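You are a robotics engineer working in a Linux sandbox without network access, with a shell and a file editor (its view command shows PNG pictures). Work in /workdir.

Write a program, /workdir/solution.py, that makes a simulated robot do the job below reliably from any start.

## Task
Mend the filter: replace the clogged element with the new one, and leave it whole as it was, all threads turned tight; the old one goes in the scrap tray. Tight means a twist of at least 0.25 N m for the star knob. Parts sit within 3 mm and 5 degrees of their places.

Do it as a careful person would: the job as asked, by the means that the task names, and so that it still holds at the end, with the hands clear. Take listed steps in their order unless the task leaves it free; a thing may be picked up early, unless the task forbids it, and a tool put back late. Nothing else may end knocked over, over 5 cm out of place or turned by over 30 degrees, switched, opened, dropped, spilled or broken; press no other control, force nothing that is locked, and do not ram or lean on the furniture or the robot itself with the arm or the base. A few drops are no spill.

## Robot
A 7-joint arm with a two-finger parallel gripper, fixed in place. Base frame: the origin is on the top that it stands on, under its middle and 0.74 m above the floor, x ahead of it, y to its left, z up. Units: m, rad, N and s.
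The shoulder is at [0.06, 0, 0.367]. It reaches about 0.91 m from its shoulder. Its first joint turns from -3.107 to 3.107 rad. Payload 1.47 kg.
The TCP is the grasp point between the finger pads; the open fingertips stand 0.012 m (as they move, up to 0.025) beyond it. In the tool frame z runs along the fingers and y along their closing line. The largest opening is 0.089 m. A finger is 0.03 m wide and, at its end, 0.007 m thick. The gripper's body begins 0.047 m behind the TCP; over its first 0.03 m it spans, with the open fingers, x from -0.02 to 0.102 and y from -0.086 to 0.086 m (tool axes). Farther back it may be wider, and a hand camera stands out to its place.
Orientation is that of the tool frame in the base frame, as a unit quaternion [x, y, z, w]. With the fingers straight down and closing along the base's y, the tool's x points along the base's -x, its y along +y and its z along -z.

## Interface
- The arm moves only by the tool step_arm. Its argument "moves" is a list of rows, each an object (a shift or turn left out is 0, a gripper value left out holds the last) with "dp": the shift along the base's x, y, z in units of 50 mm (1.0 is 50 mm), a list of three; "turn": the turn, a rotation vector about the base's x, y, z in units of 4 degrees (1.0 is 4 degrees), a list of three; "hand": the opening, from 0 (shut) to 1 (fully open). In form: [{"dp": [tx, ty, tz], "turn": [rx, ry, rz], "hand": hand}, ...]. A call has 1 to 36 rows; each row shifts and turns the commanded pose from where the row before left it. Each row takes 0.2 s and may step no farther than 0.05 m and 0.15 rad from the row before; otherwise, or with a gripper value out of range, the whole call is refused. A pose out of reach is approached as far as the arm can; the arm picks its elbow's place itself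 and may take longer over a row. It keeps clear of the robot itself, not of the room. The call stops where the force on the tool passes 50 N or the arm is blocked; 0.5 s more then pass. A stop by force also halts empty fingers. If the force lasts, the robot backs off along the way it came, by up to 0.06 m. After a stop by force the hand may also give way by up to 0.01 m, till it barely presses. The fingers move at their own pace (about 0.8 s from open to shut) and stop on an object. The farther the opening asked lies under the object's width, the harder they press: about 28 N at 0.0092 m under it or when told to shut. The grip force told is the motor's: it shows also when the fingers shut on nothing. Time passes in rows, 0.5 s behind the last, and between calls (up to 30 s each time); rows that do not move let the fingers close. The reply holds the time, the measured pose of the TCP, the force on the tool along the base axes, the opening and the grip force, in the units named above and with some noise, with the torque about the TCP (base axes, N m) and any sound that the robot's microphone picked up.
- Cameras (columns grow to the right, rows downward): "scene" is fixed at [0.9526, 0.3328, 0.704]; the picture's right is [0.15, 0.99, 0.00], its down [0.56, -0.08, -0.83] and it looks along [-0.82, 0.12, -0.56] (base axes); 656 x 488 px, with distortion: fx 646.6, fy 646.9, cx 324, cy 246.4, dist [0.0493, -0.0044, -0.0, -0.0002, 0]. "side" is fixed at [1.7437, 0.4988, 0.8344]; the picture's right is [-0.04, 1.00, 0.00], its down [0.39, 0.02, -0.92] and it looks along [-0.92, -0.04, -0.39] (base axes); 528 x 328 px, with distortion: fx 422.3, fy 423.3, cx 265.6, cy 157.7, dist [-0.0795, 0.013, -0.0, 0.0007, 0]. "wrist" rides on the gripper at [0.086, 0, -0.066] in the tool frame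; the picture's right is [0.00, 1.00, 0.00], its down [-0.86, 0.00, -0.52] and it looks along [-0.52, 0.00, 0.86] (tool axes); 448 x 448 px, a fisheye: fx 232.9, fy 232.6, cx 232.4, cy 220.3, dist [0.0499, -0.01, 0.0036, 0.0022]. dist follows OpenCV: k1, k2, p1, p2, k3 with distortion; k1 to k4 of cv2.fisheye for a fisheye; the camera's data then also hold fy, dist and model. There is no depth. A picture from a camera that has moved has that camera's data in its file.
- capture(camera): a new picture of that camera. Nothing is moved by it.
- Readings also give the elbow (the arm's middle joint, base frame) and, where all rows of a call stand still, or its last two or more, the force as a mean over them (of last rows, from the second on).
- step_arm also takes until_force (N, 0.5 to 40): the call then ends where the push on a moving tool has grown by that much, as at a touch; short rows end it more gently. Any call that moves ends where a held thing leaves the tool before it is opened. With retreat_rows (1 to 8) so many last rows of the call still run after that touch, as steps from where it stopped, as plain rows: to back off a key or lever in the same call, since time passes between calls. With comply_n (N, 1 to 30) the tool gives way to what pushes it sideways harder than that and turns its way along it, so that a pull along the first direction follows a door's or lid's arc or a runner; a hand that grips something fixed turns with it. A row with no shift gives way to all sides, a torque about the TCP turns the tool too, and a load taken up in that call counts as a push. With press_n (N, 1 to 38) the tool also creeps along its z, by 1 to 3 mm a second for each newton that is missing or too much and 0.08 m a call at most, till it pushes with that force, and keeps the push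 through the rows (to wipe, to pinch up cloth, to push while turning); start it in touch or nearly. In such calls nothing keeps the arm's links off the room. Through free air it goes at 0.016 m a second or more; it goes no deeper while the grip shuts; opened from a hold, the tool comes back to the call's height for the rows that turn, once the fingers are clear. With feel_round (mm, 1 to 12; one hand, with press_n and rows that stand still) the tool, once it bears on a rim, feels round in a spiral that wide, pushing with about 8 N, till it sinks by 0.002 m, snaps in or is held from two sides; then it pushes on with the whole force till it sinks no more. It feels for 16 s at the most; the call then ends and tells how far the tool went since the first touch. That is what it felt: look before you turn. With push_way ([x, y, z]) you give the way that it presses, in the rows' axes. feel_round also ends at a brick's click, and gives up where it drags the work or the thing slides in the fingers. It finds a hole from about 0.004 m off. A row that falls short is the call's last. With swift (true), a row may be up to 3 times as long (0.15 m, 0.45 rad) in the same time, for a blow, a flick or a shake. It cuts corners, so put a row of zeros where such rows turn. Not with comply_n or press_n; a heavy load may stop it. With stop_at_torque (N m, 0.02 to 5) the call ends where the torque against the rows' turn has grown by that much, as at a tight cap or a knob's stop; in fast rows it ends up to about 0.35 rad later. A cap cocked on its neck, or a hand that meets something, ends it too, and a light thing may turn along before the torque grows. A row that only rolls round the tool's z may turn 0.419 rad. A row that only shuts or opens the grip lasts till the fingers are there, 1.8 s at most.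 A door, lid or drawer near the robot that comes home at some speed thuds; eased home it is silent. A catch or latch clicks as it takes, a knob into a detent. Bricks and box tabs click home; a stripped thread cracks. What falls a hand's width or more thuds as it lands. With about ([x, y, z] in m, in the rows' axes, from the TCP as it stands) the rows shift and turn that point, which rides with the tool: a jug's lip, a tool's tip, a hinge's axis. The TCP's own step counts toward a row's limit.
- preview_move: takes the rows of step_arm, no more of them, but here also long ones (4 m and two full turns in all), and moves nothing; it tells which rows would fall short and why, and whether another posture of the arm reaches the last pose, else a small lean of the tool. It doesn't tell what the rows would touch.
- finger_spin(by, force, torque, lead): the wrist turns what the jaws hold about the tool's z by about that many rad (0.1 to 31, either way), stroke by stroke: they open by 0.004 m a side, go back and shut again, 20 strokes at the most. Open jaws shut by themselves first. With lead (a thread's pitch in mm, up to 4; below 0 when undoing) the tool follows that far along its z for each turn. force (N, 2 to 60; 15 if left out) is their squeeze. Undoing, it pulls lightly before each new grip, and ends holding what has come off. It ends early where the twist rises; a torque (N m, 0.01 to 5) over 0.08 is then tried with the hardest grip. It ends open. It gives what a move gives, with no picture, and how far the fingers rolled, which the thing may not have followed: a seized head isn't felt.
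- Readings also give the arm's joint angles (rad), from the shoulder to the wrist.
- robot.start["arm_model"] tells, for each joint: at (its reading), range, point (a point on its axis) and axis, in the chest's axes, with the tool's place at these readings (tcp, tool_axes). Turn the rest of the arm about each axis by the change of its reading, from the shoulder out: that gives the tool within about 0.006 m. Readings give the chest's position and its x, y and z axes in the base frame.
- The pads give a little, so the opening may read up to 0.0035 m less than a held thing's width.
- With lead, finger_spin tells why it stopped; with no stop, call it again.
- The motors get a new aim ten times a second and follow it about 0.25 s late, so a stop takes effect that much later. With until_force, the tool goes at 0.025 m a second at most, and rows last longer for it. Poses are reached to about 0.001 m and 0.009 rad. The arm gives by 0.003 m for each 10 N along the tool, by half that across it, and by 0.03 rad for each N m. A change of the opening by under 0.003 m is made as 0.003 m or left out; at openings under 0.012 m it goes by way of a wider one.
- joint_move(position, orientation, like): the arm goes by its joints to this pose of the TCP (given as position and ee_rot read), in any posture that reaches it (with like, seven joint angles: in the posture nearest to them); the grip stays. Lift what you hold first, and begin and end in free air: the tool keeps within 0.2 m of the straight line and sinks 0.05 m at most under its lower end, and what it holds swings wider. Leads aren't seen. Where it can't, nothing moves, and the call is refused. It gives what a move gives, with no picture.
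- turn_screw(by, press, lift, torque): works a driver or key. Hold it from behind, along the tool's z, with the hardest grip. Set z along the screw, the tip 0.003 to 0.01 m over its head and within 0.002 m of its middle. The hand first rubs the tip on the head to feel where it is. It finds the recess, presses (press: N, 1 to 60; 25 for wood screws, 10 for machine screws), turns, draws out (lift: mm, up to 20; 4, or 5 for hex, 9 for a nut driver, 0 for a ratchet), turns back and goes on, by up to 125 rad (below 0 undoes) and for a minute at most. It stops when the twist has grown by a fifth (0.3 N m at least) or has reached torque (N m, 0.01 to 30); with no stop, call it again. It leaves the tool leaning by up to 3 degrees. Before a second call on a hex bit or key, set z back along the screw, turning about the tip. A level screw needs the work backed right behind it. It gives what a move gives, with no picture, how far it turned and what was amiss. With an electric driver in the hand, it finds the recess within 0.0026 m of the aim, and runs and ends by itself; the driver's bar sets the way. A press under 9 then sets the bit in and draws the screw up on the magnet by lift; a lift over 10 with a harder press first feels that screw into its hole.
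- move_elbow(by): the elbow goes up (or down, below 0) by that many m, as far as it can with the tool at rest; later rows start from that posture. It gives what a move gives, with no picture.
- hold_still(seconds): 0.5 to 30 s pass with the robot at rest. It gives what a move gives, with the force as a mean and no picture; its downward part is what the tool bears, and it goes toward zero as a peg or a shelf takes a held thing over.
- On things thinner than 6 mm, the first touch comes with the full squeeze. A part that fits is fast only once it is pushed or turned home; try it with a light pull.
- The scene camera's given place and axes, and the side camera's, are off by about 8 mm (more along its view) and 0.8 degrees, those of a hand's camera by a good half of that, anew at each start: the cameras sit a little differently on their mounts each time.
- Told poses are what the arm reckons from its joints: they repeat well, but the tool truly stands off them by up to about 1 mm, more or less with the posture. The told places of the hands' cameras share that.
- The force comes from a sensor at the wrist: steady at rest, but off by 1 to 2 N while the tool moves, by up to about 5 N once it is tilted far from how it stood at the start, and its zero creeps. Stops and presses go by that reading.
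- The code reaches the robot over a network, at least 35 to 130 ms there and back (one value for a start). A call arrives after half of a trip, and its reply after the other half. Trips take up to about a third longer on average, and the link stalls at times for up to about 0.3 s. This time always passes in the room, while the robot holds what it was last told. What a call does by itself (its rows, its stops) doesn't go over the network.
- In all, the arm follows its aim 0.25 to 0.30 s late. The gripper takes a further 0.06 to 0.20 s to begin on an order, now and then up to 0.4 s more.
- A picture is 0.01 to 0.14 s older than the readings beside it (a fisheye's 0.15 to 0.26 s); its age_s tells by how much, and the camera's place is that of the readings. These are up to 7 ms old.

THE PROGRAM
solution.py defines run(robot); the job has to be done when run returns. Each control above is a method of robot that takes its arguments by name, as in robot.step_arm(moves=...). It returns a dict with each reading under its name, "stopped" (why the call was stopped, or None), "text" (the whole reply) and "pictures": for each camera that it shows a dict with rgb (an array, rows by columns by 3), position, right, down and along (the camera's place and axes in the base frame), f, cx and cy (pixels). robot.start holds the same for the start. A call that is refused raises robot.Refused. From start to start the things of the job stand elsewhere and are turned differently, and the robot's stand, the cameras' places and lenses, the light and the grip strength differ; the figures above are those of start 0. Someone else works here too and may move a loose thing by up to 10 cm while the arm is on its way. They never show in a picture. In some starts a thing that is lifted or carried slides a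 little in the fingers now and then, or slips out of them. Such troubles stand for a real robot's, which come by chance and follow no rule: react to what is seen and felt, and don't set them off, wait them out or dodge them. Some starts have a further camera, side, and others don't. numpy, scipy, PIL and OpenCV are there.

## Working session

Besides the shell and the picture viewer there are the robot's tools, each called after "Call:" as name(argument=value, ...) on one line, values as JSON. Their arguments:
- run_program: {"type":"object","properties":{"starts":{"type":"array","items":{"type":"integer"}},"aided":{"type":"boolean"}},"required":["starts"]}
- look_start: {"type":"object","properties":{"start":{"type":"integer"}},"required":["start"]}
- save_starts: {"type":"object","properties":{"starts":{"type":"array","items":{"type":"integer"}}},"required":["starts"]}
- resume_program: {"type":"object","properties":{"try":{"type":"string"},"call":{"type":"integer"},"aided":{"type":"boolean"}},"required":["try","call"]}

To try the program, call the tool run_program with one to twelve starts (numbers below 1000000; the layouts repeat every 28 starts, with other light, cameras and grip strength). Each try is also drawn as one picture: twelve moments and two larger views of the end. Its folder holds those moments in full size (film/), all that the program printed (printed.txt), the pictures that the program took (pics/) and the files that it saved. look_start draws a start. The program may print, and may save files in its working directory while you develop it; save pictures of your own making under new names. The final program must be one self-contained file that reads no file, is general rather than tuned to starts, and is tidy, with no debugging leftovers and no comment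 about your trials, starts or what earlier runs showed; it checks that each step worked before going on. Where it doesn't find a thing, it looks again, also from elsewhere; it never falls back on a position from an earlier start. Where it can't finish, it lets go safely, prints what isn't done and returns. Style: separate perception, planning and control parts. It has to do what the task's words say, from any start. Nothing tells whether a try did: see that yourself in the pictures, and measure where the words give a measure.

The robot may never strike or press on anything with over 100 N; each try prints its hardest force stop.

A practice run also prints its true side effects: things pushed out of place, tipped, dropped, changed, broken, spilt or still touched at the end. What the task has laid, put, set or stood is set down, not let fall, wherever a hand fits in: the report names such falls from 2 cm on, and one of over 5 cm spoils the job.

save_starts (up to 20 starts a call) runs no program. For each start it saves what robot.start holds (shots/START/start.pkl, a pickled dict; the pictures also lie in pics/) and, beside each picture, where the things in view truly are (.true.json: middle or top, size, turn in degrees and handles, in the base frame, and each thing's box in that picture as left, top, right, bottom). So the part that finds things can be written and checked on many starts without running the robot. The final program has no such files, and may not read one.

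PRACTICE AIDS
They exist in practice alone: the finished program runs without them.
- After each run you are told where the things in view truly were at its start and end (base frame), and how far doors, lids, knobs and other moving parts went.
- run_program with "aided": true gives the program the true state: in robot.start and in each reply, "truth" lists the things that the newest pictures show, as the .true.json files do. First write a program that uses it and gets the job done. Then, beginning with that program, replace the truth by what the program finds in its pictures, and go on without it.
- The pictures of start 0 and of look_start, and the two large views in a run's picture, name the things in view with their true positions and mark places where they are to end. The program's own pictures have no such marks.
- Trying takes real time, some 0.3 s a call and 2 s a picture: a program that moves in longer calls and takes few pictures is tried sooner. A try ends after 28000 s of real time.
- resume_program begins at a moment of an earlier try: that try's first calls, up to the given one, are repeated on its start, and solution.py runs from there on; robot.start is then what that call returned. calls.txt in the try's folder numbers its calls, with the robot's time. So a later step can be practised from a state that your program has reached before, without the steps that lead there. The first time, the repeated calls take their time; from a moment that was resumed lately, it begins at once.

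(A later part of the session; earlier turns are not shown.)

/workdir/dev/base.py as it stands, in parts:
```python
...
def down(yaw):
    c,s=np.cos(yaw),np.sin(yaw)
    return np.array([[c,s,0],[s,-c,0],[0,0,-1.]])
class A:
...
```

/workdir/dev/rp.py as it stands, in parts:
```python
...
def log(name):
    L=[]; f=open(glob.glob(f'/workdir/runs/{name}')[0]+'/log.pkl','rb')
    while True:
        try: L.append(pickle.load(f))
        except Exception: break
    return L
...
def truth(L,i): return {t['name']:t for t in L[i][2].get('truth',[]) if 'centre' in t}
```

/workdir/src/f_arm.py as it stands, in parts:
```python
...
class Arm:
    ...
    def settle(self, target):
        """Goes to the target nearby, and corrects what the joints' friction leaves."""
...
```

```bash
cd /workdir; cat > dev/t9.py <<'E'
import sys
exec(open('/workdir/dev/rp.py').read())
L=log(sys.argv[1])
for i in range(int(sys.argv[2]),int(sys.argv[3])):
    n,k,r=L[i]; T=truth(L,i); t=[v for q,v in T.items() if sys.argv[4] in q]
    print(i,n[:4],r.get('position'),r.get('contact_force'),r.get('torque',[0]*3)[2],r.get('finger_gap'),r.get('joint angles',[0]*7)[2],(t[0]['centre'],t[0]['yaw'],t[0]['tilt'],t[0]['foot_top_z']) if t else None, (r.get('stopped') or '')[:20])
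E
python3 dev/t9.py 012_start5 193 226 knob; python3 dev/t9.py 012_start1 196 215 knob;  python3 dev/t9.py 012_start1 68 80 knob
```

```text
193 step [0.4146, -0.4336, 0.0295] [-0.1, 0.5, -0.1] -0.01 0.0643 -0.278 ([0.414, -0.432, 0.012], 165.0, 0, [0.0, 0.025]) 
194 step [0.4145, -0.4325, 0.0283] [-0.1, 0.1, -0.1] -0.01 0.0643 -0.276 ([0.414, -0.432, 0.012], 165.0, 0, [0.0, 0.025]) 
195 capt None None 0 None 0 ([0.414, -0.432, 0.012], 165.0, 0, [0.0, 0.025]) 
196 step [0.4146, -0.4328, 0.0286] [-0.3, 0.6, 0.1] -0.01 0.0396 -0.269 ([0.414, -0.432, 0.012], 165.0, 0, [0.0, 0.025]) 
197 capt None None 0 None 0 ([0.414, -0.432, 0.012], 165.0, 0, [0.0, 0.025]) 
198 step [0.4455, -0.2625, 0.1924] [-0.4, 0.5, -0.4] -0.01 0.0396 -0.003 ([0.445, -0.263, 0.176], -63.0, 0, [0.163, 0.188]) 
199 capt None None 0 None 0 ([0.445, -0.263, 0.176], -63.0, 0, [0.163, 0.188]) 
200 step [0.4454, -0.2624, 0.1866] [-0.2, 0.3, -0.3] 0.0 0.0396 -0.003 ([0.445, -0.263, 0.17], -63.0, 0, [0.158, 0.183]) 
201 step [0.4455, -0.2624, 0.1864] [-0.4, 0.4, -0.6] 0.0 0.0396 -0.003 ([0.445, -0.263, 0.17], -64.0, 0, [0.158, 0.182]) 
202 step [0.4461, -0.2621, 0.1817] [-0.6, 0.5, 0.9] -0.01 0.0396 -0.003 ([0.446, -0.262, 0.165], -64.0, 5, [0.15, 0.18]) stopped in row 3: th
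203 step [0.4459, -0.2621, 0.1817] [0.2, 3.0, 2.7] -0.01 0.0396 -0.003 ([0.445, -0.262, 0.165], -64.0, 5, [0.15, 0.18]) 
204 step [0.4462, -0.2619, 0.1816] [1.4, 3.9, 3.6] 0.0 0.0396 -0.508 ([0.446, -0.262, 0.165], 57.0, 5, [0.15, 0.179]) 
205 step [0.4442, -0.2634, 0.1872] [0.0, 0.5, -0.2] -0.01 0.0396 -0.518 ([0.444, -0.263, 0.171], 57.0, 5, [0.156, 0.185]) 
206 step [0.444, -0.2631, 0.1871] [-0.4, 0.1, -0.5] 0.0 0.0396 -0.052 ([0.444, -0.263, 0.171], -63.0, 5, [0.156, 0.185]) 
207 step [0.4454, -0.2627, 0.1817] [-0.1, 0.6, 0.1] -0.01 0.0396 -0.051 ([0.445, -0.262, 0.165], -65.0, 5, [0.15, 0.18]) stopped in row 3: th
208 step [0.4452, -0.2626, 0.1818] [2.2, 1.0, -0.2] -0.01 0.0396 -0.051 ([0.445, -0.262, 0.165], -65.0, 6, [0.15, 0.18]) 
209 step [0.4465, -0.2617, 0.1815] [4.7, 3.0, 0.8] -0.01 0.0396 -0.553 ([0.446, -0.262, 0.165], 55.0, 5, [0.15, 0.179]) 
210 step [0.4443, -0.2635, 0.1884] [-0.4, 0.4, 0.0] 0.0 0.0396 -0.564 ([0.444, -0.263, 0.171], 55.0, 5, [0.157, 0.186]) 
211 step [0.4439, -0.2635, 0.1884] [-0.2, 0.3, -0.2] 0.0 0.0396 -0.086 ([0.444, -0.263, 0.172], -65.0, 5, [0.157, 0.186]) 
212 step [0.4454, -0.2632, 0.1821] [-0.2, 0.7, 0.3] -0.01 0.04 -0.084 ([0.445, -0.263, 0.165], -66.0, 7, [0.15, 0.181]) stopped in row 3: th
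213 step [0.4453, -0.2634, 0.1822] [1.8, 1.4, 2.0] -0.01 0.04 -0.082 ([0.445, -0.263, 0.165], -66.0, 7, [0.15, 0.181]) 
214 step [0.4472, -0.2617, 0.1818] [4.5, 3.4, 3.4] 0.0 0.04 -0.583 ([0.446, -0.262, 0.165], 54.0, 6, [0.15, 0.18]) 
215 step [0.4459, -0.2619, 0.1809] [-1.7, -0.3, -1.2] 0.0 0.0396 -0.586 ([0.445, -0.262, 0.164], 54.0, 0, [0.152, 0.176]) stopped in row 2: th
216 step [0.4459, -0.262, 0.1809] [-3.4, 1.6, -0.7] -0.05 0.0396 -0.586 ([0.445, -0.262, 0.164], 54.0, 0, [0.151, 0.176]) 
217 step [0.4466, -0.2621, 0.1815] [-0.5, 0.2, -0.1] -0.01 0.0504 -0.585 ([0.445, -0.262, 0.164], 54.0, 0, [0.152, 0.176]) 
218 step [0.4465, -0.2625, 0.1817] [-0.1, 0.2, -0.1] -0.01 0.0504 -0.066 ([0.445, -0.262, 0.164], 54.0, 0, [0.152, 0.176]) 
219 step [0.4458, -0.2628, 0.1815] [-3.0, 0.0, 1.0] 0.0 0.0396 -0.068 ([0.445, -0.262, 0.164], 54.0, 0, [0.151, 0.176]) 
220 step [0.4467, -0.2615, 0.1809] [-1.7, 2.1, 0.3] 0.0 0.0396 -0.569 ([0.445, -0.262, 0.163], 174.0, 0, [0.151, 0.175]) 
221 step [0.4469, -0.2626, 0.1806] [-0.1, 0.2, -0.3] -0.01 0.0504 -0.569 ([0.445, -0.262, 0.163], 174.0, 0, [0.151, 0.175]) 
222 step [0.4467, -0.2626, 0.1806] [-0.3, 0.4, 0.1] -0.02 0.0504 -0.051 ([0.445, -0.262, 0.163], 174.0, 0, [0.151, 0.175]) 
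223 step [0.4459, -0.2625, 0.181] [-3.1, 0.5, 1.0] 0.01 0.0396 -0.052 ([0.445, -0.262, 0.163], 174.0, 0, [0.151, 0.175]) 
224 step [0.4466, -0.2617, 0.18] [-3.1, 2.6, 3.4] 0.03 0.0396 -0.562 ([0.445, -0.262, 0.162], -66.0, 0, [0.15, 0.174]) 
225 step [0.4466, -0.2617, 0.18] [-0.4, 0.2, -0.1] -0.01 0.0504 -0.562 ([0.445, -0.262, 0.162], -66.0, 0, [0.15, 0.174]) 
196 step [0.0601, -0.522, 0.0288] [-0.1, -0.4, 0.2] 0.01 0.0644 -0.077 ([0.06, -0.522, 0.012], 121.0, 0, [0.0, 0.025]) 
197 capt None None 0 None 0 ([0.06, -0.522, 0.012], 121.0, 0, [0.0, 0.025]) 
198 step [0.06, -0.522, 0.0288] [-0.1, -0.5, 0.4] 0.01 0.0395 -0.077 ([0.06, -0.522, 0.012], 121.0, 1, [0.0, 0.025]) 
199 capt None None 0 None 0 ([0.06, -0.522, 0.012], 121.0, 1, [0.0, 0.025]) 
200 step [0.2294, -0.5503, 0.1923] [-0.2, -0.5, -0.1] 0.0 0.0395 0.342 ([0.229, -0.551, 0.176], -103.0, 1, [0.163, 0.189]) 
201 capt None None 0 None 0 ([0.229, -0.551, 0.176], -103.0, 1, [0.163, 0.189]) 
202 step [0.2293, -0.551, 0.1861] [-0.2, -0.2, 0.4] 0.01 0.0395 0.339 ([0.23, -0.551, 0.17], -103.0, 1, [0.157, 0.182]) 
203 step [0.2292, -0.5507, 0.1869] [-0.2, -0.3, 0.1] 0.01 0.0395 0.342 ([0.23, -0.551, 0.17], -102.0, 1, [0.158, 0.183]) 
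204 step [0.2293, -0.5522, 0.1867] [-0.1, -0.4, 0.0] 0.0 0.0395 0.337 ([0.229, -0.552, 0.17], -102.0, 1, [0.158, 0.183]) 
205 step [0.2282, -0.552, 0.1811] [0.1, 0.1, 0.7] 0.01 0.0395 0.333 ([0.228, -0.552, 0.165], -102.0, 1, [0.152, 0.177]) stopped in row 4: th
206 step [0.2296, -0.55, 0.1802] [-1.1, 3.5, 2.4] 0.01 0.0395 0.337 ([0.23, -0.55, 0.164], -101.0, 0, [0.152, 0.176]) 
207 step [0.2297, -0.5499, 0.1794] [-0.5, 4.2, 2.7] 0.04 0.0395 -0.44 ([0.23, -0.55, 0.163], 19.0, 0, [0.151, 0.175]) 
208 step [0.2297, -0.5499, 0.1794] [-0.1, 0.7, -0.4] 0.02 0.0395 -0.442 ([0.23, -0.55, 0.163], 19.0, 0, [0.151, 0.175]) stopped in row 2: th
209 step [0.2297, -0.55, 0.1794] [-1.0, 10.0, 4.1] -0.01 0.0395 -0.442 ([0.23, -0.55, 0.163], 19.0, 0, [0.151, 0.175]) 
210 step [0.2297, -0.5499, 0.1794] [-0.1, -0.5, 0.4] 0.0 0.0504 -0.443 ([0.23, -0.55, 0.163], 19.0, 0, [0.151, 0.175]) 
211 step [0.2291, -0.5525, 0.179] [-0.1, -0.5, 0.4] 0.0 0.0504 0.328 ([0.23, -0.55, 0.163], 19.0, 0, [0.151, 0.175]) 
212 step [0.2282, -0.5517, 0.179] [-2.6, 4.7, 2.4] 0.02 0.0395 0.326 ([0.23, -0.55, 0.163], 19.0, 0, [0.151, 0.175]) 
213 step [0.232, -0.5503, 0.1782] [1.4, 5.6, 2.2] 0.03 0.0395 -0.449 ([0.23, -0.55, 0.162], 139.0, 0, [0.15, 0.174]) 
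214 step [0.232, -0.5502, 0.1782] [-0.6, 0.2, 0.4] 0.01 0.0395 -0.45 ([0.23, -0.55, 0.162], 139.0, 0, [0.15, 0.174]) stopped in row 2: th
68 step [0.23, -0.55, 0.1788] [-0.8, 4.0, 1.6] -0.02 0.0395 -0.321 ([0.23, -0.55, 0.162], 151.0, 0, [0.15, 0.174]) 
69 step [0.2296, -0.5502, 0.1798] [-1.5, 3.1, 1.6] -0.05 0.0395 0.431 ([0.23, -0.55, 0.163], 31.0, 0, [0.151, 0.175]) 
70 step [0.2296, -0.5501, 0.1798] [-0.8, 1.2, -0.6] -0.04 0.0395 0.431 ([0.23, -0.55, 0.163], 31.0, 0, [0.151, 0.175]) stopped in row 2: th
71 step [0.2296, -0.5501, 0.1798] [-0.8, 3.9, 1.3] -0.04 0.0395 0.433 ([0.23, -0.55, 0.163], 31.0, 0, [0.151, 0.175]) 
72 step [0.2297, -0.5513, 0.1804] [-0.2, -0.2, 0.1] 0.01 0.0504 0.433 ([0.23, -0.55, 0.163], 31.0, 0, [0.151, 0.175]) 
73 step [0.2301, -0.5513, 0.1805] [-0.3, -0.3, 0.3] 0.0 0.0504 -0.346 ([0.23, -0.55, 0.163], 31.0, 0, [0.151, 0.175]) 
74 step [0.2298, -0.55, 0.1801] [-0.4, 3.1, 2.2] 0.01 0.0395 -0.344 ([0.23, -0.55, 0.163], 31.0, 0, [0.151, 0.175]) 
75 step [0.2296, -0.5505, 0.181] [-0.3, 2.5, 1.6] 0.0 0.0395 0.41 ([0.23, -0.55, 0.164], -89.0, 0, [0.151, 0.176]) 
76 step [0.2296, -0.5512, 0.1889] [-0.4, -0.3, 0.2] 0.0 0.0395 0.414 ([0.23, -0.551, 0.172], -89.0, 0, [0.159, 0.184]) 
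77 step [0.0594, -0.5211, 0.1488] [-0.1, -0.2, -0.1] 0.0 0.0395 -0.047 ([0.06, -0.521, 0.132], 121.0, 0, [0.119, 0.144]) 
78 capt None None 0 None 0 ([0.06, -0.521, 0.132], 121.0, 0, [0.119, 0.144]) 
79 step [0.0603, -0.5212, 0.0494] [-0.4, -0.2, -0.2] 0.0 0.0395 -0.023 ([0.061, -0.522, 0.032], 121.0, 0, [0.02, 0.045]) 
```

```bash
cd /workdir
cat dev/base.py > solution.py; cat >> solution.py <<'E'
def run(robot):
    import sys
    sys.stdout=open('out.txt','w',buffering=1); np.set_printoptions(precision=1,suppress=True,linewidth=200)
    a=A(robot); T={t['name']:t for t in robot.start['truth']}
    c=np.array(T['star knob']['centre']); az=np.arctan2(c[1],c[0]-0.06); p0=np.array([c[0],c[1],0.34])
    r=robot.joint_move(position=list(p0),orientation=list(Rot.from_matrix(down(az)).as_quat()),like=[az,0.4,0,1.7,0,1.0,0])
    cmd=p0.copy()
    def err(r): return (np.array(r['position'])-cmd)*1e3
    def ang(r): return Rot.from_matrix(Rot.from_quat(r['ee_rot']).as_matrix()@down(az).T).as_rotvec()*1e3
    def mv(d,n=1,tail=0,**k):
        nonlocal cmd
        d=np.array(d,float)*1e-3; cmd=cmd+d
        return robot.step_arm(moves=[{'dp':list(d/n/0.05)}]*n+[{}]*tail,**k)
    print('jm',err(r),ang(r))
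    r=mv([0,0,-100],3); print('down',err(r),ang(r))
    for i in range(5): r=robot.hold_still(seconds=0.5); print(' hold',err(r),ang(r))
    for i in range(4): r=mv([0,0,0],2); print(' still',err(r),ang(r))
    for d in ([.4,0,0],[-.4,0,0],[0,.4,0],[0,-.4,0]):
        print(d,*[err(mv(d)) for i in range(5)])
    for d in ([1.5,0,0],[0,1.5,0],[-1.5,0,0],[0,-1.5,0]):
        print(d,*[err(mv(d,1,2)) for i in range(2)])
    for k in range(2):
        r=mv([0,0,-30],6,until_force=4); print('guard5',err(r),ang(r))
        r=mv([0,0,30],1,2); print('up',err(r),ang(r))
        print('guard1',*[err(mv([0,0,-6],6,until_force=4)) for i in range(5)])
        r=mv([0,0,30],1,2); print('up',err(r),ang(r))
    for d in ([100,0,0],[0,100,0],[-100,0,0],[0,-100,0]):
        mv(np.array(d)*0.5,2); r=mv(-np.array(d)*0.5,2,2); e=err(r); r=mv([0,0,-20],1); e2=err(r);r=mv([0,0,-6],6); print(d,e,e2,err(r),ang(r)); mv([0,0,26],1)
    for k in range(3):
        for s in (1,-1):
            r=robot.step_arm(moves=[{'turn':[0,0,s*5]}]*6+[{}]*2); print('roll',s,err(r),r['joint angles'])
E
```

```text
(no output)
```

Call:
run_program(starts=[1,5], aided=true)

```text
start 1: the program ran to its end; ended at 101 s after 81 calls; force stops 0; side effects: none; picture: runs/014_start1/film.png
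truly, at the start (base frame, m): new element middle [0.178, -0.686, 0.04], turned -46.0 degrees; filter bowl middle [0.23, -0.55, 0.092], turned -90.0 degrees; star knob middle [0.23, -0.55, 0.156], turned -90.0 degrees; scrap tray top [0.25, -0.33, 0.004], turned -90.0 degrees
truly, at the end (base frame, m): new element middle [0.178, -0.686, 0.04], turned -46.0 degrees; filter bowl middle [0.23, -0.55, 0.092], turned -90.0 degrees; star knob middle [0.23, -0.55, 0.156], turned -90.0 degrees; scrap tray top [0.25, -0.33, 0.004], turned -90.0 degrees; scrap tray middle [0.25, -0.33, 0.018], turned -90.0 degrees; coolant filter leaflet middle [0.603, -0.427, 0.133], turned -97.0 degrees

start 5: the program ran to its end; ended at 105 s after 81 calls; force stops 0; side effects: none; picture: runs/014_start5/film.png
truly, at the start (base frame, m): new element middle [0.591, -0.337, 0.04], turned 165.0 degrees; filter bowl middle [0.445, -0.262, 0.092], turned -45.0 degrees; star knob middle [0.445, -0.262, 0.156], turned -45.0 degrees; scrap tray top [0.304, -0.092, 0.004], turned -45.0 degrees; coolant filter leaflet middle [0.607, 0.014, 0.133], turned -41.0 degrees; scrap tray middle [0.304, -0.092, 0.018], turned -45.0 degrees
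truly, at the end (base frame, m): new element middle [0.591, -0.337, 0.04], turned 165.0 degrees; filter bowl middle [0.445, -0.262, 0.092], turned -45.0 degrees; star knob middle [0.445, -0.262, 0.156], turned -45.0 degrees; scrap tray top [0.304, -0.092, 0.004], turned -45.0 degrees; scrap tray middle [0.304, -0.092, 0.018], turned -45.0 degrees; coolant filter leaflet middle [0.607, 0.014, 0.133], turned -41.0 degrees
```

```bash
cd /workdir; cat runs/014_start1/out.txt; cat runs/014_start5/out.txt
```

```text
jm [-0.4 -0.6 -0.1] [ 2.8  0.4 -3.2]
down [ 0.  -0.7  1. ] [ 2.8  0.4 -3.2]
 hold [-0.1 -0.7  0.9] [ 2.8  0.4 -3.2]
 hold [-0.1 -0.7  0.9] [ 2.8  0.4 -3.2]
 hold [-0.1 -0.7  0.9] [ 2.8  0.4 -3.2]
 hold [-0.1 -0.7  0.9] [ 2.8  0.4 -3.2]
 hold [-0.1 -0.7  0.9] [ 2.8  0.4 -3.2]
 still [-0.1 -0.6  0.9] [ 2.8  0.4 -3.2]
 still [-0.1 -0.7  0.9] [ 2.8  0.4 -3.2]
 still [-0.1 -0.7  0.9] [ 2.8  0.4 -3.2]
 still [-0.1 -0.7  0.9] [ 2.8  0.4 -3.2]
[0.4, 0, 0] [0.4 0.1 0.9] [-0.1  0.1  1. ] [ 0.3 -0.7  0.9] [0.6 0.  0.5] [ 0.1 -0.1  0.6]
[-0.4, 0, 0] [ 0.5 -0.1  0.6] [ 0.3 -0.7  0.9] [-0.1  0.1  0.4] [0.4 0.  0.6] [0.8 0.  0.5]
[0, 0.4, 0] [ 0.8 -0.4  0.5] [-0.1  0.   0.6] [ 0.  -0.4  0.6] [ 0.  -0.8  0.6] [0.4 0.3 0.7]
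[0, -0.4, 0] [ 0.  -0.6  0.2] [ 0.1 -0.3  0.5] [0.1 0.1 0.4] [0.1 0.5 0.4] [ 0.1 -0.7  0.4]
[1.5, 0, 0] [-0.2 -0.8  0.3] [ 0.6 -0.2 -0. ]
[0, 1.5, 0] [-0.2 -0.7  0.9] [ 0.2 -0.7  1. ]
[-1.5, 0, 0] [ 0.1 -0.4  0.9] [ 0.1 -0.1  1. ]
[0, -1.5, 0] [ 0.1 -0.2  0.7] [ 0.  -0.1  0.8]
guard5 [-0.1 -0.2  0.5] [ 2.8  0.4 -3.2]
up [-0.2  0.1  0.9] [ 2.8  0.4 -3.2]
guard1 [ 0.  -0.2  0.8] [ 0.1 -0.4  0.8] [-0.2 -0.3  1.1] [ 0.2 -0.8  0.8] [-0.3 -0.3  0.6]
up [ 0.3 -0.1  0.6] [ 2.8  0.4 -3.2]
guard5 [ 0.  -0.4  0.2] [ 2.8  0.4 -3.2]
up [-0.2 -0.4  0.8] [ 2.8  0.4 -3.2]
guard1 [-0.2 -0.3  0.4] [-0.1 -0.6  1. ] [ 0.  -0.5  0.5] [ 0.1 -0.7  0.7] [ 0.3 -0.3  0.4]
up [ 0.3 -0.2  0.5] [ 2.8  0.4 -3.2]
[100, 0, 0] [ 0.4 -0.2  0.4] [ 0.5 -0.5  0.3] [ 0.5 -0.1  0.3] [0.  0.  1.2]
[0, 100, 0] [-0.3  0.   0.4] [-0.3 -0.7  1. ] [-0.3 -0.3  0.6] [1.2 1.6 1.2]
[-100, 0, 0] [-0.1  0.2  0.3] [-0.4 -0.2  0.3] [-0.3  0.3  0.3] [2.8 0.4 1.2]
[0, -100, 0] [-0.   0.2  0.7] [-0.4 -0.2  1.6] [ 0.1 -0.3  0.1] [2.8 0.4 1.2]
roll 1 [-0.2 -0.3  0.9] [-1.522, 0.45, 0.295, 1.717, -0.152, 0.995, -2.0]
roll -1 [ 0.3 -0.3  0.7] [-1.239, 0.436, -0.037, 1.716, 0.023, 0.99, -0.014]
roll 1 [0.2 0.1 0.8] [-1.52, 0.45, 0.293, 1.716, -0.152, 0.997, -1.993]
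roll -1 [-0.1 -0.2  0.6] [-1.237, 0.436, -0.04, 1.716, 0.024, 0.991, -0.016]
roll 1 [ 0.1 -0.1  0.5] [-1.517, 0.449, 0.288, 1.717, -0.148, 0.993, -2.0]
roll -1 [-0.  -0.1  0.8] [-1.232, 0.436, -0.045, 1.714, 0.026, 0.993, -0.014]
jm [ 0.  -0.6 -0.1] [-1.3  2.5 -3.6]
down [ 0.3 -0.5 -0. ] [-0.7  4.4  0.8]
 hold [ 0.2 -0.3  0.2] [-1.3  2.5  0.8]
 hold [ 0.2 -0.3  0.2] [-1.3  2.5  0.8]
 hold [ 0.2 -0.3  0.2] [-1.3  2.5  0.8]
 hold [ 0.2 -0.3  0.2] [-1.3  2.5  0.8]
 hold [ 0.2 -0.3  0.2] [-1.3  2.5  0.8]
 still [ 0.2 -0.3  0.2] [-1.3  2.5  0.8]
 still [ 0.2 -0.3  0.2] [-1.3  2.5  0.8]
 still [ 0.2 -0.3  0.2] [-1.3  2.5  0.8]
 still [ 0.2 -0.3  0.2] [-1.3  2.5  0.8]
[0.4, 0, 0] [-0.2 -0.3  0.2] [0.4 0.  0.1] [-0.1 -0.1 -0. ] [-0.5 -0.1 -0. ] [ 0.1  0.2 -0.1]
[-0.4, 0, 0] [ 0.4  0.2 -0.1] [-0.2 -0.1 -0. ] [0.3 0.  0.1] [ 0.7  0.  -0. ] [ 0.  -0.5 -0. ]
[0, 0.4, 0] [-0.1  0.2 -0.1] [-0.1 -0.2 -0. ] [-0.1 -0.6 -0. ] [-0.4  0.2 -0.1] [-0.5 -0.3 -0.1]
[0, -0.4, 0] [-0.5  0.1 -0.1] [-0.5  0.5 -0.1] [-0.3  0.  -0.4] [-0.3  0.5 -0.3] [-0.3 -0.4 -0. ]
[1.5, 0, 0] [-0.4  0.  -0.3] [-0.1  0.2 -0.1]
[0, 1.5, 0] [-0.2 -0.5 -0.2] [ 0.3  0.3 -0.4]
[-1.5, 0, 0] [ 0.3  0.  -0.3] [ 0.  -0.4 -0.3]
[0, -1.5, 0] [ 0.3  0.3 -0.4] [ 0.4  0.4 -0.2]
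guard5 [ 0.   0.  -0.2] [-0.7  4.4  0.8]
up [-0.3 -0.2 -0.3] [-1.3  2.5  0.8]
guard1 [ 0.1 -0.3 -0.3] [-0.1  0.2  0.2] [-0.2 -0.2 -0.1] [ 0.2 -0.3 -0.3] [-0.1  0.1 -0.4]
up [-0.4  0.3  0. ] [-1.3  2.5  0.8]
guard5 [-0.2  0.2 -0.2] [-0.7  4.4  0.8]
up [-0.1  0.2  0.1] [-1.3  2.5  0.8]
guard1 [0.5 0.  0.1] [0.2 0.1 0.3] [0.1 0.1 0.2] [-0.3  0.3 -0.2] [ 0.2  0.2 -0.4]
up [-0.6  0.2  0. ] [-1.3  2.5  0.8]
[100, 0, 0] [-0.1  0.1 -0.1] [ 0.6 -0.3  0.2] [ 0.   0.  -0.5] [-1.3  2.5  0.8]
[0, 100, 0] [-0.1  0.4  0.2] [ 0.1  0.1 -0.3] [0.2 0.1 0.7] [-1.3  2.5  0.8]
[-100, 0, 0] [ 0.2  0.7 -0.2] [0.3 0.1 0.5] [0.  0.  0.4] [-1.3  2.5  0.8]
[0, -100, 0] [ 0.2  0.5 -0.1] [ 0.1 -0.3  0.2] [-0.1  0.1  0.1] [-1.3  2.5  0.8]
roll 1 [-0.2  0.2  0.1] [-0.618, 0.098, 0.021, 2.19, -0.005, 0.855, -2.087]
roll -1 [-0.4 -0.2 -0.2] [-0.501, 0.098, -0.099, 2.19, 0.017, 0.853, -0.016]
roll 1 [-0.5  0.  -0.1] [-0.581, 0.098, -0.016, 2.19, -0.002, 0.855, -2.091]
roll -1 [ 0.4  0.4 -0.5] [-0.464, 0.098, -0.133, 2.192, 0.014, 0.852, -0.005]
roll 1 [-0.1 -0.5  0.1] [-0.552, 0.096, -0.049, 2.194, 0.009, 0.85, -2.1]
roll -1 [ 0.   0.1 -0.4] [-0.438, 0.099, -0.161, 2.19, 0.017, 0.853, -0.012]
```

```bash
cd /workdir
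cat dev/base.py > solution.py; cat >> solution.py <<'E'
def run(robot):
    import sys
    sys.stdout=open('out.txt','w',buffering=1); np.set_printoptions(precision=1,suppress=True,linewidth=200)
    c=np.array([0.4452,-0.2622,0.181]); last=[robot.start]
    def show(tag,r):
        last[0]=r; t=[t for t in r['truth'] if 'knob' in t['name']][0]
        print(tag,r['time'],(np.array(r['position'])-c)*1e3,(Rot.from_quat(r['ee_rot']).as_matrix()[:2,2]*1e3),'F',r['contact_force'],r['torque'],t['centre'],t['yaw'],t['tilt'],t['foot_top_z'],(r['stopped'] or '')[:90]); return r
    def mv(tag,d,n=1,tail=0,turn=0,**k):
        return show(tag,robot.step_arm(moves=[{'dp':list(np.array(d,float)*1e-3/n/0.05),'turn':[0,0,turn/n/4]}]*n+[{}]*tail,**k))
    def to(d): return mv('to',np.array(d)-(np.array(last[0]['position'])-c)*1e3,1,2)
    for off in ((0,0),(1.5,0),(0,1.5),(-1.5,0),(0,-1.5),(2.5,0),(0,2.5)):
        print(off); to([*off,3])
        mv('touch',[0,0,-6],12,until_force=2)
        mv('press',[0,0,0],8,press_n=3,comply_n=1)
        mv('press',[0,0,0],8,press_n=5,comply_n=1)
        mv('up',[0,0,4])
    to([0,0,3]); mv('touch',[0,0,-6],12,until_force=2)
    mv('roll',[0,0,0],30,turn=-240,press_n=4,comply_n=2)
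    mv('pull',[0,0,5],5,until_force=4)
E
```

```text
(no output)
```

Call:
resume_program(try="012_start5", call=201, aided=true)

```text
start 5: the program ran to its end; ended at 379 s after 39 calls; force stops 0; side effects: cf knob is still touched; picture: runs/015_start5/film.png
truly, at the start (base frame, m): new element middle [0.591, -0.337, 0.04], turned 165.0 degrees; filter bowl middle [0.445, -0.262, 0.092], turned -45.0 degrees; star knob middle [0.445, -0.262, 0.156], turned -45.0 degrees; scrap tray top [0.304, -0.092, 0.004], turned -45.0 degrees; coolant filter leaflet middle [0.607, 0.014, 0.133], turned -41.0 degrees; scrap tray middle [0.304, -0.092, 0.018], turned -45.0 degrees
truly, at the end (base frame, m): new element middle [0.445, -0.262, 0.08], turned 162.0 degrees; filter bowl middle [0.444, -0.262, 0.092], turned -46.0 degrees; star knob middle [0.446, -0.261, 0.168], turned 57.0 degrees; clogged element middle [0.299, -0.09, 0.044], turned -36.0 degrees; scrap tray top [0.304, -0.092, 0.004], turned -45.0 degrees; scrap tray middle [0.304, -0.092, 0.018], turned -45.0 degrees; coolant filter leaflet middle [0.607, 0.014, 0.133], turned -41.0 degrees
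```

```bash
cd /workdir; cat runs/015_start5/out.txt
```

```text
(0, 0)
to 308.9 [-0.5  0.1  2.8] [-1.2  4.3] F [-0.3, 0.4, -0.3] [-0.08, -0.04, -0.01] [0.444, -0.263, 0.167] -64.0 0 [0.155, 0.18] 
touch 310.9 [0.3 0.1 1.3] [-1.2  4.3] F [0.4, 0.3, -0.4] [-0.05, -0.02, -0.01] [0.445, -0.262, 0.166] -64.0 4 [0.151, 0.18] stopped in row 7: the force on the tool changed by as much as was asked; the commanded pos
press 313.1 [0.5 0.4 0.3] [0.1 2.8] F [0.2, -1.0, 2.5] [-0.13, -0.02, -0.01] [0.445, -0.262, 0.165] -64.0 4 [0.151, 0.179] 
press 315.4 [0.4 0.3 0.2] [0.1 2.8] F [-1.2, 0.4, 5.2] [-0.11, -0.03, -0.02] [0.445, -0.262, 0.165] -64.0 4 [0.151, 0.179] 
up 316.2 [0.2 0.8 1.7] [-2.5  8.6] F [0.0, 0.2, 0.1] [-0.02, 0.03, 0.01] [0.445, -0.262, 0.166] -63.0 1 [0.153, 0.179] 
(1.5, 0)
to 317.4 [ 1.6 -0.5  3.4] [-1.2  4.3] F [-0.3, 0.6, -0.2] [-0.1, -0.05, -0.01] [0.446, -0.263, 0.168] -63.0 1 [0.155, 0.181] 
touch 319.2 [0.9 0.2 1. ] [-1.2  4.3] F [-0.6, 0.2, -0.3] [0.0, -0.03, 0.0] [0.446, -0.262, 0.165] -63.0 4 [0.151, 0.179] stopped in row 6: the force on the tool changed by as much as was asked; the commanded pos
press 321.4 [0.5 0.7 0.9] [ 5.7 -0.2] F [-0.9, -0.6, 3.8] [-0.15, -0.11, -0.01] [0.445, -0.262, 0.165] -63.0 3 [0.151, 0.178] 
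press 323.7 [0.7 0.6 0.9] [ 2.8 -0.1] F [-1.2, 1.0, 4.8] [-0.12, -0.05, -0.01] [0.445, -0.262, 0.165] -63.0 3 [0.151, 0.178] 
up 324.5 [0.1 1.  2.4] [0.1 2.8] F [-0.4, 0.3, -0.4] [-0.06, -0.04, -0.01] [0.445, -0.261, 0.166] -63.0 4 [0.152, 0.18] 
(0, 1.5)
to 325.9 [-0.2  1.2  3.9] [1.6 4.2] F [-0.2, 0.2, -0.3] [-0.04, -0.02, 0.0] [0.445, -0.261, 0.168] -63.0 4 [0.154, 0.182] 
touch 328.1 [0.7 1.1 0.1] [1.5 1.4] F [1.4, -0.9, -1.6] [-0.09, -0.05, -0.01] [0.445, -0.262, 0.164] -63.0 0 [0.152, 0.176] stopped in row 8: the force on the tool changed by as much as was asked; the commanded pos
press 330.5 [0.7 1.1 0.1] [4.3 1.3] F [-0.3, -0.5, 3.4] [-0.05, 0.01, 0.03] [0.445, -0.262, 0.164] -63.0 0 [0.152, 0.176] 
press 332.7 [0.7 1.1 0.1] [1.5 1.4] F [-1.2, 0.1, 5.7] [-0.03, 0.04, 0.02] [0.445, -0.262, 0.164] -63.0 0 [0.152, 0.176] 
up 333.6 [0.7 1.1 0.1] [4.3 1.3] F [2.3, -2.6, -3.1] [-0.06, -0.01, 0.03] [0.445, -0.262, 0.164] -63.0 0 [0.152, 0.176] 
(-1.5, 0)
to 334.8 [-1.8  1.   4.6] [1.6 4.2] F [-0.1, 0.7, -0.2] [-0.11, -0.01, 0.0] [0.443, -0.262, 0.168] -63.0 0 [0.156, 0.181] 
touch 337.4 [0.  0.4 1.9] [7.1 1.1] F [2.4, 0.2, -0.3] [-0.03, -0.07, -0.01] [0.445, -0.262, 0.165] -64.0 1 [0.152, 0.178] stopped in row 10: the force on the tool changed by as much as was asked; the commanded po
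press 339.7 [0.3 0.1 0.8] [4.3 1.3] F [-0.1, 1.1, 2.8] [-0.03, -0.01, -0.01] [0.445, -0.262, 0.164] -64.0 1 [0.151, 0.177] 
press 341.9 [0.2 0.2 0.8] [3.  5.5] F [1.4, 0.2, 3.7] [-0.04, -0.01, -0.01] [0.445, -0.262, 0.164] -64.0 1 [0.151, 0.177] 
up 342.8 [0.2 0.5 1.6] [3.2 8.4] F [0.6, 0.2, -0.1] [-0.03, -0.05, -0.01] [0.445, -0.262, 0.165] -64.0 1 [0.152, 0.178] 
(0, -1.5)
to 344.0 [-0.5 -1.2  3.7] [1.7 7. ] F [-0.3, 0.3, -0.4] [-0.05, -0.04, -0.02] [0.444, -0.263, 0.167] -64.0 1 [0.154, 0.18] 
touch 345.8 [ 0.2 -0.8  2. ] [1.7 7. ] F [0.4, 0.1, -0.7] [-0.04, -0.02, -0.02] [0.445, -0.262, 0.165] -64.0 6 [0.15, 0.18] stopped in row 6: the force on the tool changed by as much as was asked; the commanded pos
press 348.0 [ 0.1 -0.7  1.8] [5.9 5.4] F [1.4, -0.8, 1.7] [-0.1, -0.04, -0.02] [0.445, -0.262, 0.165] -64.0 5 [0.15, 0.18] 
press 350.2 [ 0.3 -0.8  1.7] [4.4 4.1] F [-0.9, 0.8, 5.1] [-0.1, -0.06, -0.02] [0.445, -0.262, 0.165] -64.0 5 [0.15, 0.18] 
up 351.1 [ 0.5 -0.4  3.1] [14.1 -0.6] F [-1.2, 1.4, 0.6] [-0.12, -0.07, 0.01] [0.445, -0.262, 0.166] -64.0 4 [0.152, 0.18] 
(2.5, 0)
to 352.3 [2.1 0.  3.6] [1.7 7. ] F [0.2, -0.1, -0.1] [0.0, 0.04, -0.01] [0.447, -0.262, 0.166] -64.0 3 [0.153, 0.18] 
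touch 354.1 [2.3 0.  2.1] [1.7 7. ] F [-0.3, -0.2, 0.3] [0.02, -0.02, -0.01] [0.447, -0.262, 0.165] -64.0 3 [0.151, 0.179] stopped in row 6: the force on the tool changed by as much as was asked; the commanded pos
press 356.3 [ 0.8 -0.3  1.4] [-1.1  7.1] F [-2.0, 0.8, 3.5] [-0.05, 0.11, 0.0] [0.446, -0.262, 0.164] -63.0 1 [0.151, 0.177] 
press 358.8 [0.8 0.1 1.3] [0.1 2.8] F [-0.5, -0.2, 4.0] [-0.07, 0.09, 0.0] [0.446, -0.262, 0.164] -63.0 1 [0.151, 0.177] 
up 359.6 [1.1 0.1 3.1] [-1.2  4.3] F [-1.1, -0.4, -0.6] [-0.08, 0.01, -0.01] [0.446, -0.262, 0.166] -63.0 1 [0.153, 0.179] 
(0, 2.5)
to 360.8 [0.2 3.  3. ] [0.2 5.7] F [-0.2, 0.2, -0.8] [-0.03, -0.02, -0.01] [0.445, -0.259, 0.166] -63.0 1 [0.153, 0.178] 
touch 362.4 [0.4 3.2 1.9] [0.2 5.7] F [-0.2, 0.2, 0.2] [-0.03, 0.01, -0.01] [0.445, -0.259, 0.165] -63.0 1 [0.152, 0.177] stopped in row 5: the force on the tool changed by as much as was asked; the commanded pos
press 364.6 [0.4 2.9 1.9] [0.2 5.7] F [-0.4, 0.7, 2.5] [-0.02, 0.0, -0.01] [0.445, -0.259, 0.165] -63.0 1 [0.152, 0.177] 
press 366.9 [0.3 3.  1.9] [2.9 2.7] F [-0.6, -0.2, 3.8] [-0.07, 0.01, -0.01] [0.445, -0.259, 0.165] -63.0 1 [0.152, 0.177] 
up 367.7 [-0.4  3.4  3.8] [0.2 5.7] F [-0.1, 0.1, -0.5] [-0.02, 0.0, -0.01] [0.445, -0.259, 0.166] -63.0 1 [0.154, 0.179] 
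to 368.9 [0.6 1.4 2.7] [0.3 8.5] F [-0.7, 3.1, 0.7] [0.0, -0.02, 0.0] [0.445, -0.261, 0.165] -63.0 5 [0.151, 0.179] 
touch 370.3 [0.6 1.3 2.7] [-0.9 12.8] F [-0.9, 3.0, 0.7] [0.01, -0.01, -0.01] [0.445, -0.261, 0.165] -63.0 4 [0.151, 0.179] stopped in row 4: the force on the tool changed by as much as was asked; the commanded pos
roll 377.0 [ 0.3 -0.1  2.5] [-10.5 -16.8] F [-1.5, -0.4, 2.9] [-0.1, 0.06, 0.0] [0.445, -0.262, 0.165] 57.0 4 [0.151, 0.179] 
pull 378.6 [0.8 0.9 5.8] [ -8.6 -16.3] F [-0.1, 0.3, -0.4] [-0.05, -0.01, -0.01] [0.446, -0.261, 0.168] 57.0 4 [0.154, 0.182] 
```

```bash
cd /workdir; cat dev/base.py > solution.py; cat >> solution.py <<'E'
def run(robot):
    import sys
    sys.stdout=open('out.txt','w',buffering=1); np.set_printoptions(precision=1,suppress=True,linewidth=200)
    c=np.array([0.4452,-0.2622,0.181]); last=[robot.start]
    def show(tag,r):
        last[0]=r; t=[t for t in r['truth'] if 'knob' in t['name']][0]
        print(tag,(np.array(r['position'])-c)*1e3,'F',r['contact_force'],r['torque'],t['yaw'],t['tilt'],t['foot_top_z'],(r['stopped'] or '')[:20],*[l for l in r['text'].split('\n') if 'sound' in l or 'hear' in l]); return r
    def mv(tag,d,n=1,tail=0,turn=0,**k):
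        return show(tag,robot.step_arm(moves=[{'dp':list(np.array(d,float)*1e-3/n/0.05),'turn':[0,0,turn/n/4]}]*n+[{}]*tail,**k))
    def to(d): return mv('to',np.array(d)-(np.array(last[0]['position'])-c)*1e3,1,2)
    to([0.5,-0.7,3]); mv('touch',[0,0,-6],12,until_force=2); mv('down',[0,0,-1.2])
    for i in range(8): mv('sweep',[0,0.45,0])
    for i in range(8): mv('back',[0,-0.45,0])
    mv('pull',[0,0,6],6,until_force=6)
    to([0.5,-0.7,3]); mv('touch',[0,0,-6],12,until_force=2); mv('down',[0,0,-1.2])
    for i in range(8): mv('sweep+turn',[0,0.45,-0.04],2,turn=-10)
    mv('pull',[0,0,6],6,until_force=6)
E
```

```text
(no output)
```

Call:
resume_program(try="012_start5", call=201, aided=true)

```text
start 5: the program ran to its end; ended at 341 s after 32 calls; force stops 0; side effects: cf knob is still touched; picture: runs/016_start5/film.png
truly, at the start (base frame, m): new element middle [0.591, -0.337, 0.04], turned 165.0 degrees; filter bowl middle [0.445, -0.262, 0.092], turned -45.0 degrees; star knob middle [0.445, -0.262, 0.156], turned -45.0 degrees; scrap tray top [0.304, -0.092, 0.004], turned -45.0 degrees; coolant filter leaflet middle [0.607, 0.014, 0.133], turned -41.0 degrees; scrap tray middle [0.304, -0.092, 0.018], turned -45.0 degrees
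truly, at the end (base frame, m): filter bowl middle [0.444, -0.262, 0.092], turned -46.0 degrees; star knob middle [0.445, -0.262, 0.164], turned -145.0 degrees; clogged element middle [0.299, -0.09, 0.044], turned -36.0 degrees; scrap tray top [0.304, -0.092, 0.004], turned -45.0 degrees; scrap tray middle [0.304, -0.092, 0.018], turned -45.0 degrees; coolant filter leaflet middle [0.607, 0.014, 0.133], turned -41.0 degrees
```

```bash
cd /workdir; cat runs/016_start5/out.txt
```

```text
to [ 0.3 -1.3  2.8] F [0.0, 0.5, -0.5] [-0.08, 0.01, -0.01] -64.0 0 [0.155, 0.18] 
touch [ 0.6  0.6 -0.5] F [0.8, 2.7, 0.2] [-0.05, -0.05, -0.01] -64.0 0 [0.151, 0.176] stopped in row 9: th
down [ 0.6  0.6 -0.5] F [-1.0, 5.2, 3.1] [-0.05, -0.06, -0.05] -64.0 0 [0.151, 0.176] 
sweep [ 0.6  0.6 -0.5] F [-0.3, 3.4, 2.3] [-0.03, -0.05, -0.01] -64.0 0 [0.151, 0.176] 
sweep [ 0.6  0.6 -0.5] F [-0.1, 3.5, 2.4] [-0.03, -0.03, -0.01] -64.0 0 [0.151, 0.176] 
sweep [ 0.6  0.6 -0.5] F [1.7, 1.6, 1.9] [-0.01, -0.04, 0.01] -64.0 0 [0.151, 0.176] 
sweep [ 0.6  0.6 -0.5] F [1.9, 1.7, 2.0] [-0.03, -0.03, 0.01] -64.0 0 [0.151, 0.176] 
sweep [ 0.6  0.7 -0.5] F [0.9, -1.6, 2.2] [-0.05, -0.04, 0.02] -64.0 0 [0.152, 0.176] 
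sweep [ 0.6  0.7 -0.5] F [0.8, -2.0, 2.3] [-0.06, -0.05, 0.02] -64.0 0 [0.152, 0.176] 
sweep [ 0.6  0.7 -0.5] F [1.8, -4.0, 1.5] [-0.03, -0.03, 0.03] -64.0 0 [0.151, 0.176] 
sweep [ 0.6  0.7 -0.5] F [1.6, -3.8, 1.6] [-0.06, -0.04, 0.02] -64.0 0 [0.151, 0.176] 
back [ 0.6  0.7 -0.5] F [1.8, -3.8, 1.5] [-0.06, -0.01, 0.02] -64.0 0 [0.151, 0.176] 
back [ 0.6  0.7 -0.5] F [0.9, -2.4, 2.3] [-0.04, -0.03, 0.0] -64.0 0 [0.152, 0.176] 
back [ 0.6  0.7 -0.5] F [0.9, -2.3, 2.3] [-0.05, -0.04, 0.0] -64.0 0 [0.152, 0.176] 
back [ 0.6  0.7 -0.5] F [0.8, -2.1, 2.3] [-0.07, -0.05, -0.01] -64.0 0 [0.152, 0.176] 
back [ 0.6  0.7 -0.5] F [-0.1, -0.4, 3.2] [-0.07, -0.06, -0.02] -64.0 0 [0.152, 0.176] 
back [ 0.6  0.6 -0.5] F [1.1, 1.4, 3.3] [-0.07, -0.04, -0.04] -64.0 0 [0.151, 0.176] 
back [ 0.6  0.6 -0.5] F [1.1, 1.3, 3.1] [-0.05, -0.04, -0.04] -64.0 0 [0.151, 0.176] 
back [ 0.6  0.6 -0.5] F [1.0, 1.2, 3.4] [-0.03, -0.05, -0.04] -64.0 0 [0.151, 0.176] 
pull [ 0.6  0.6 -0.5] F [-0.4, 2.2, 1.3] [-0.04, -0.09, 0.0] -64.0 0 [0.151, 0.176] stopped in row 5: th
to [ 0.3 -2.3  3.2] F [0.1, 0.5, -0.3] [-0.06, 0.02, -0.01] -64.0 0 [0.155, 0.18] 
touch [ 0.4 -2.3  0.2] F [-0.3, 0.3, 0.3] [-0.05, -0.02, -0.01] -64.0 0 [0.152, 0.177] stopped in row 9: th
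down [ 0.5 -2.4  0.2] F [-0.6, 0.5, 2.2] [-0.03, 0.0, -0.01] -64.0 0 [0.152, 0.177] 
sweep+turn [ 0.3 -2.3  0.2] F [-0.3, -0.7, 2.4] [-0.05, -0.02, -0.01] -75.0 0 [0.152, 0.177] 
sweep+turn [ 0.7  0.4 -0.6] F [0.6, 2.5, 1.9] [-0.09, 0.0, 0.02] -84.0 0 [0.151, 0.176] 
sweep+turn [ 0.7  0.4 -0.7] F [1.7, 2.2, 0.7] [-0.08, -0.03, 0.04] -94.0 0 [0.151, 0.176] 
sweep+turn [ 0.7  0.4 -0.7] F [2.1, 2.7, 0.6] [-0.06, -0.05, 0.03] -104.0 0 [0.151, 0.176] 
sweep+turn [ 0.6  0.4 -0.7] F [2.8, 0.4, -0.2] [-0.06, 0.0, 0.03] -114.0 0 [0.151, 0.176] 
sweep+turn [ 0.6  0.4 -0.8] F [3.2, 0.3, -0.6] [0.0, 0.03, 0.03] -124.0 0 [0.151, 0.176] 
sweep+turn [ 0.7  0.4 -0.8] F [0.9, 0.8, 0.5] [-0.07, -0.02, 0.03] -134.0 0 [0.151, 0.176] 
sweep+turn [ 0.6  0.4 -0.8] F [1.2, -2.0, -0.7] [-0.07, -0.01, 0.03] -145.0 0 [0.151, 0.176] 
pull [ 0.7  0.4 -0.8] F [0.2, -0.2, 0.0] [-0.08, -0.03, -0.02] -145.0 0 [0.151, 0.176] stopped in row 4: th
```

```bash
cd /workdir; cat dev/base.py > solution.py; cat >> solution.py <<'E'
def run(robot):
    import sys
    sys.stdout=open('out.txt','w',buffering=1); np.set_printoptions(precision=1,suppress=True,linewidth=200)
    c=np.array([0.4452,-0.2622,0.181]); last=[robot.start]
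    def show(tag,r):
        last[0]=r; t=[t for t in r['truth'] if 'knob' in t['name']][0]
        print(tag,(np.array(r['position'])-c)*1e3,'F',r['contact_force'],r['torque'],t['centre'],t['yaw'],t['tilt'],t['foot_top_z'],(r['stopped'] or '')[:20],*[l for l in r['text'].split('\n') if 'sound' in l or 'hear' in l]); return t
    def mv(tag,d,n=1,tail=0,turn=0,**k):
        return show(tag,robot.step_arm(moves=[{'dp':list(np.array(d,float)*1e-3/n/0.05),'turn':[0,0,turn/n/4]}]*n+[{}]*tail,**k))
    def to(d): return mv('to',np.array(d)-(np.array(last[0]['position'])-c)*1e3,1,2)
    for off in ((0,0),(0.6,0.6),(-0.5,0),(1.5,-0.5),(0,-1),(0.5,2),(0,0),(0.6,0.6)):
        print(off); to([*off,3])
        for i in range(7):
            t=mv('down',[0,0,-0.6])
        if t['tilt']>=2:
            for i in range(6):
                t=mv('sweep',[0,0.5,0])
                if t['tilt']<1: break
        mv('up',[0,0,6],2)
E
```

```text
(no output)
```

Call:
resume_program(try="012_start5", call=201, aided=true)

```text
start 5: the program ran to its end; ended at 402 s after 108 calls; force stops 0; side effects: cf knob is still touched; picture: runs/017_start5/film.png
truly, at the start (base frame, m): new element middle [0.591, -0.337, 0.04], turned 165.0 degrees; filter bowl middle [0.445, -0.262, 0.092], turned -45.0 degrees; star knob middle [0.445, -0.262, 0.156], turned -45.0 degrees; scrap tray top [0.304, -0.092, 0.004], turned -45.0 degrees; coolant filter leaflet middle [0.607, 0.014, 0.133], turned -41.0 degrees; scrap tray middle [0.304, -0.092, 0.018], turned -45.0 degrees
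truly, at the end (base frame, m): filter bowl middle [0.444, -0.262, 0.092], turned -46.0 degrees; star knob middle [0.447, -0.261, 0.169], turned -65.0 degrees; clogged element middle [0.299, -0.09, 0.044], turned -36.0 degrees; scrap tray top [0.304, -0.092, 0.004], turned -45.0 degrees; scrap tray middle [0.304, -0.092, 0.018], turned -45.0 degrees; coolant filter leaflet middle [0.607, 0.014, 0.133], turned -41.0 degrees
```

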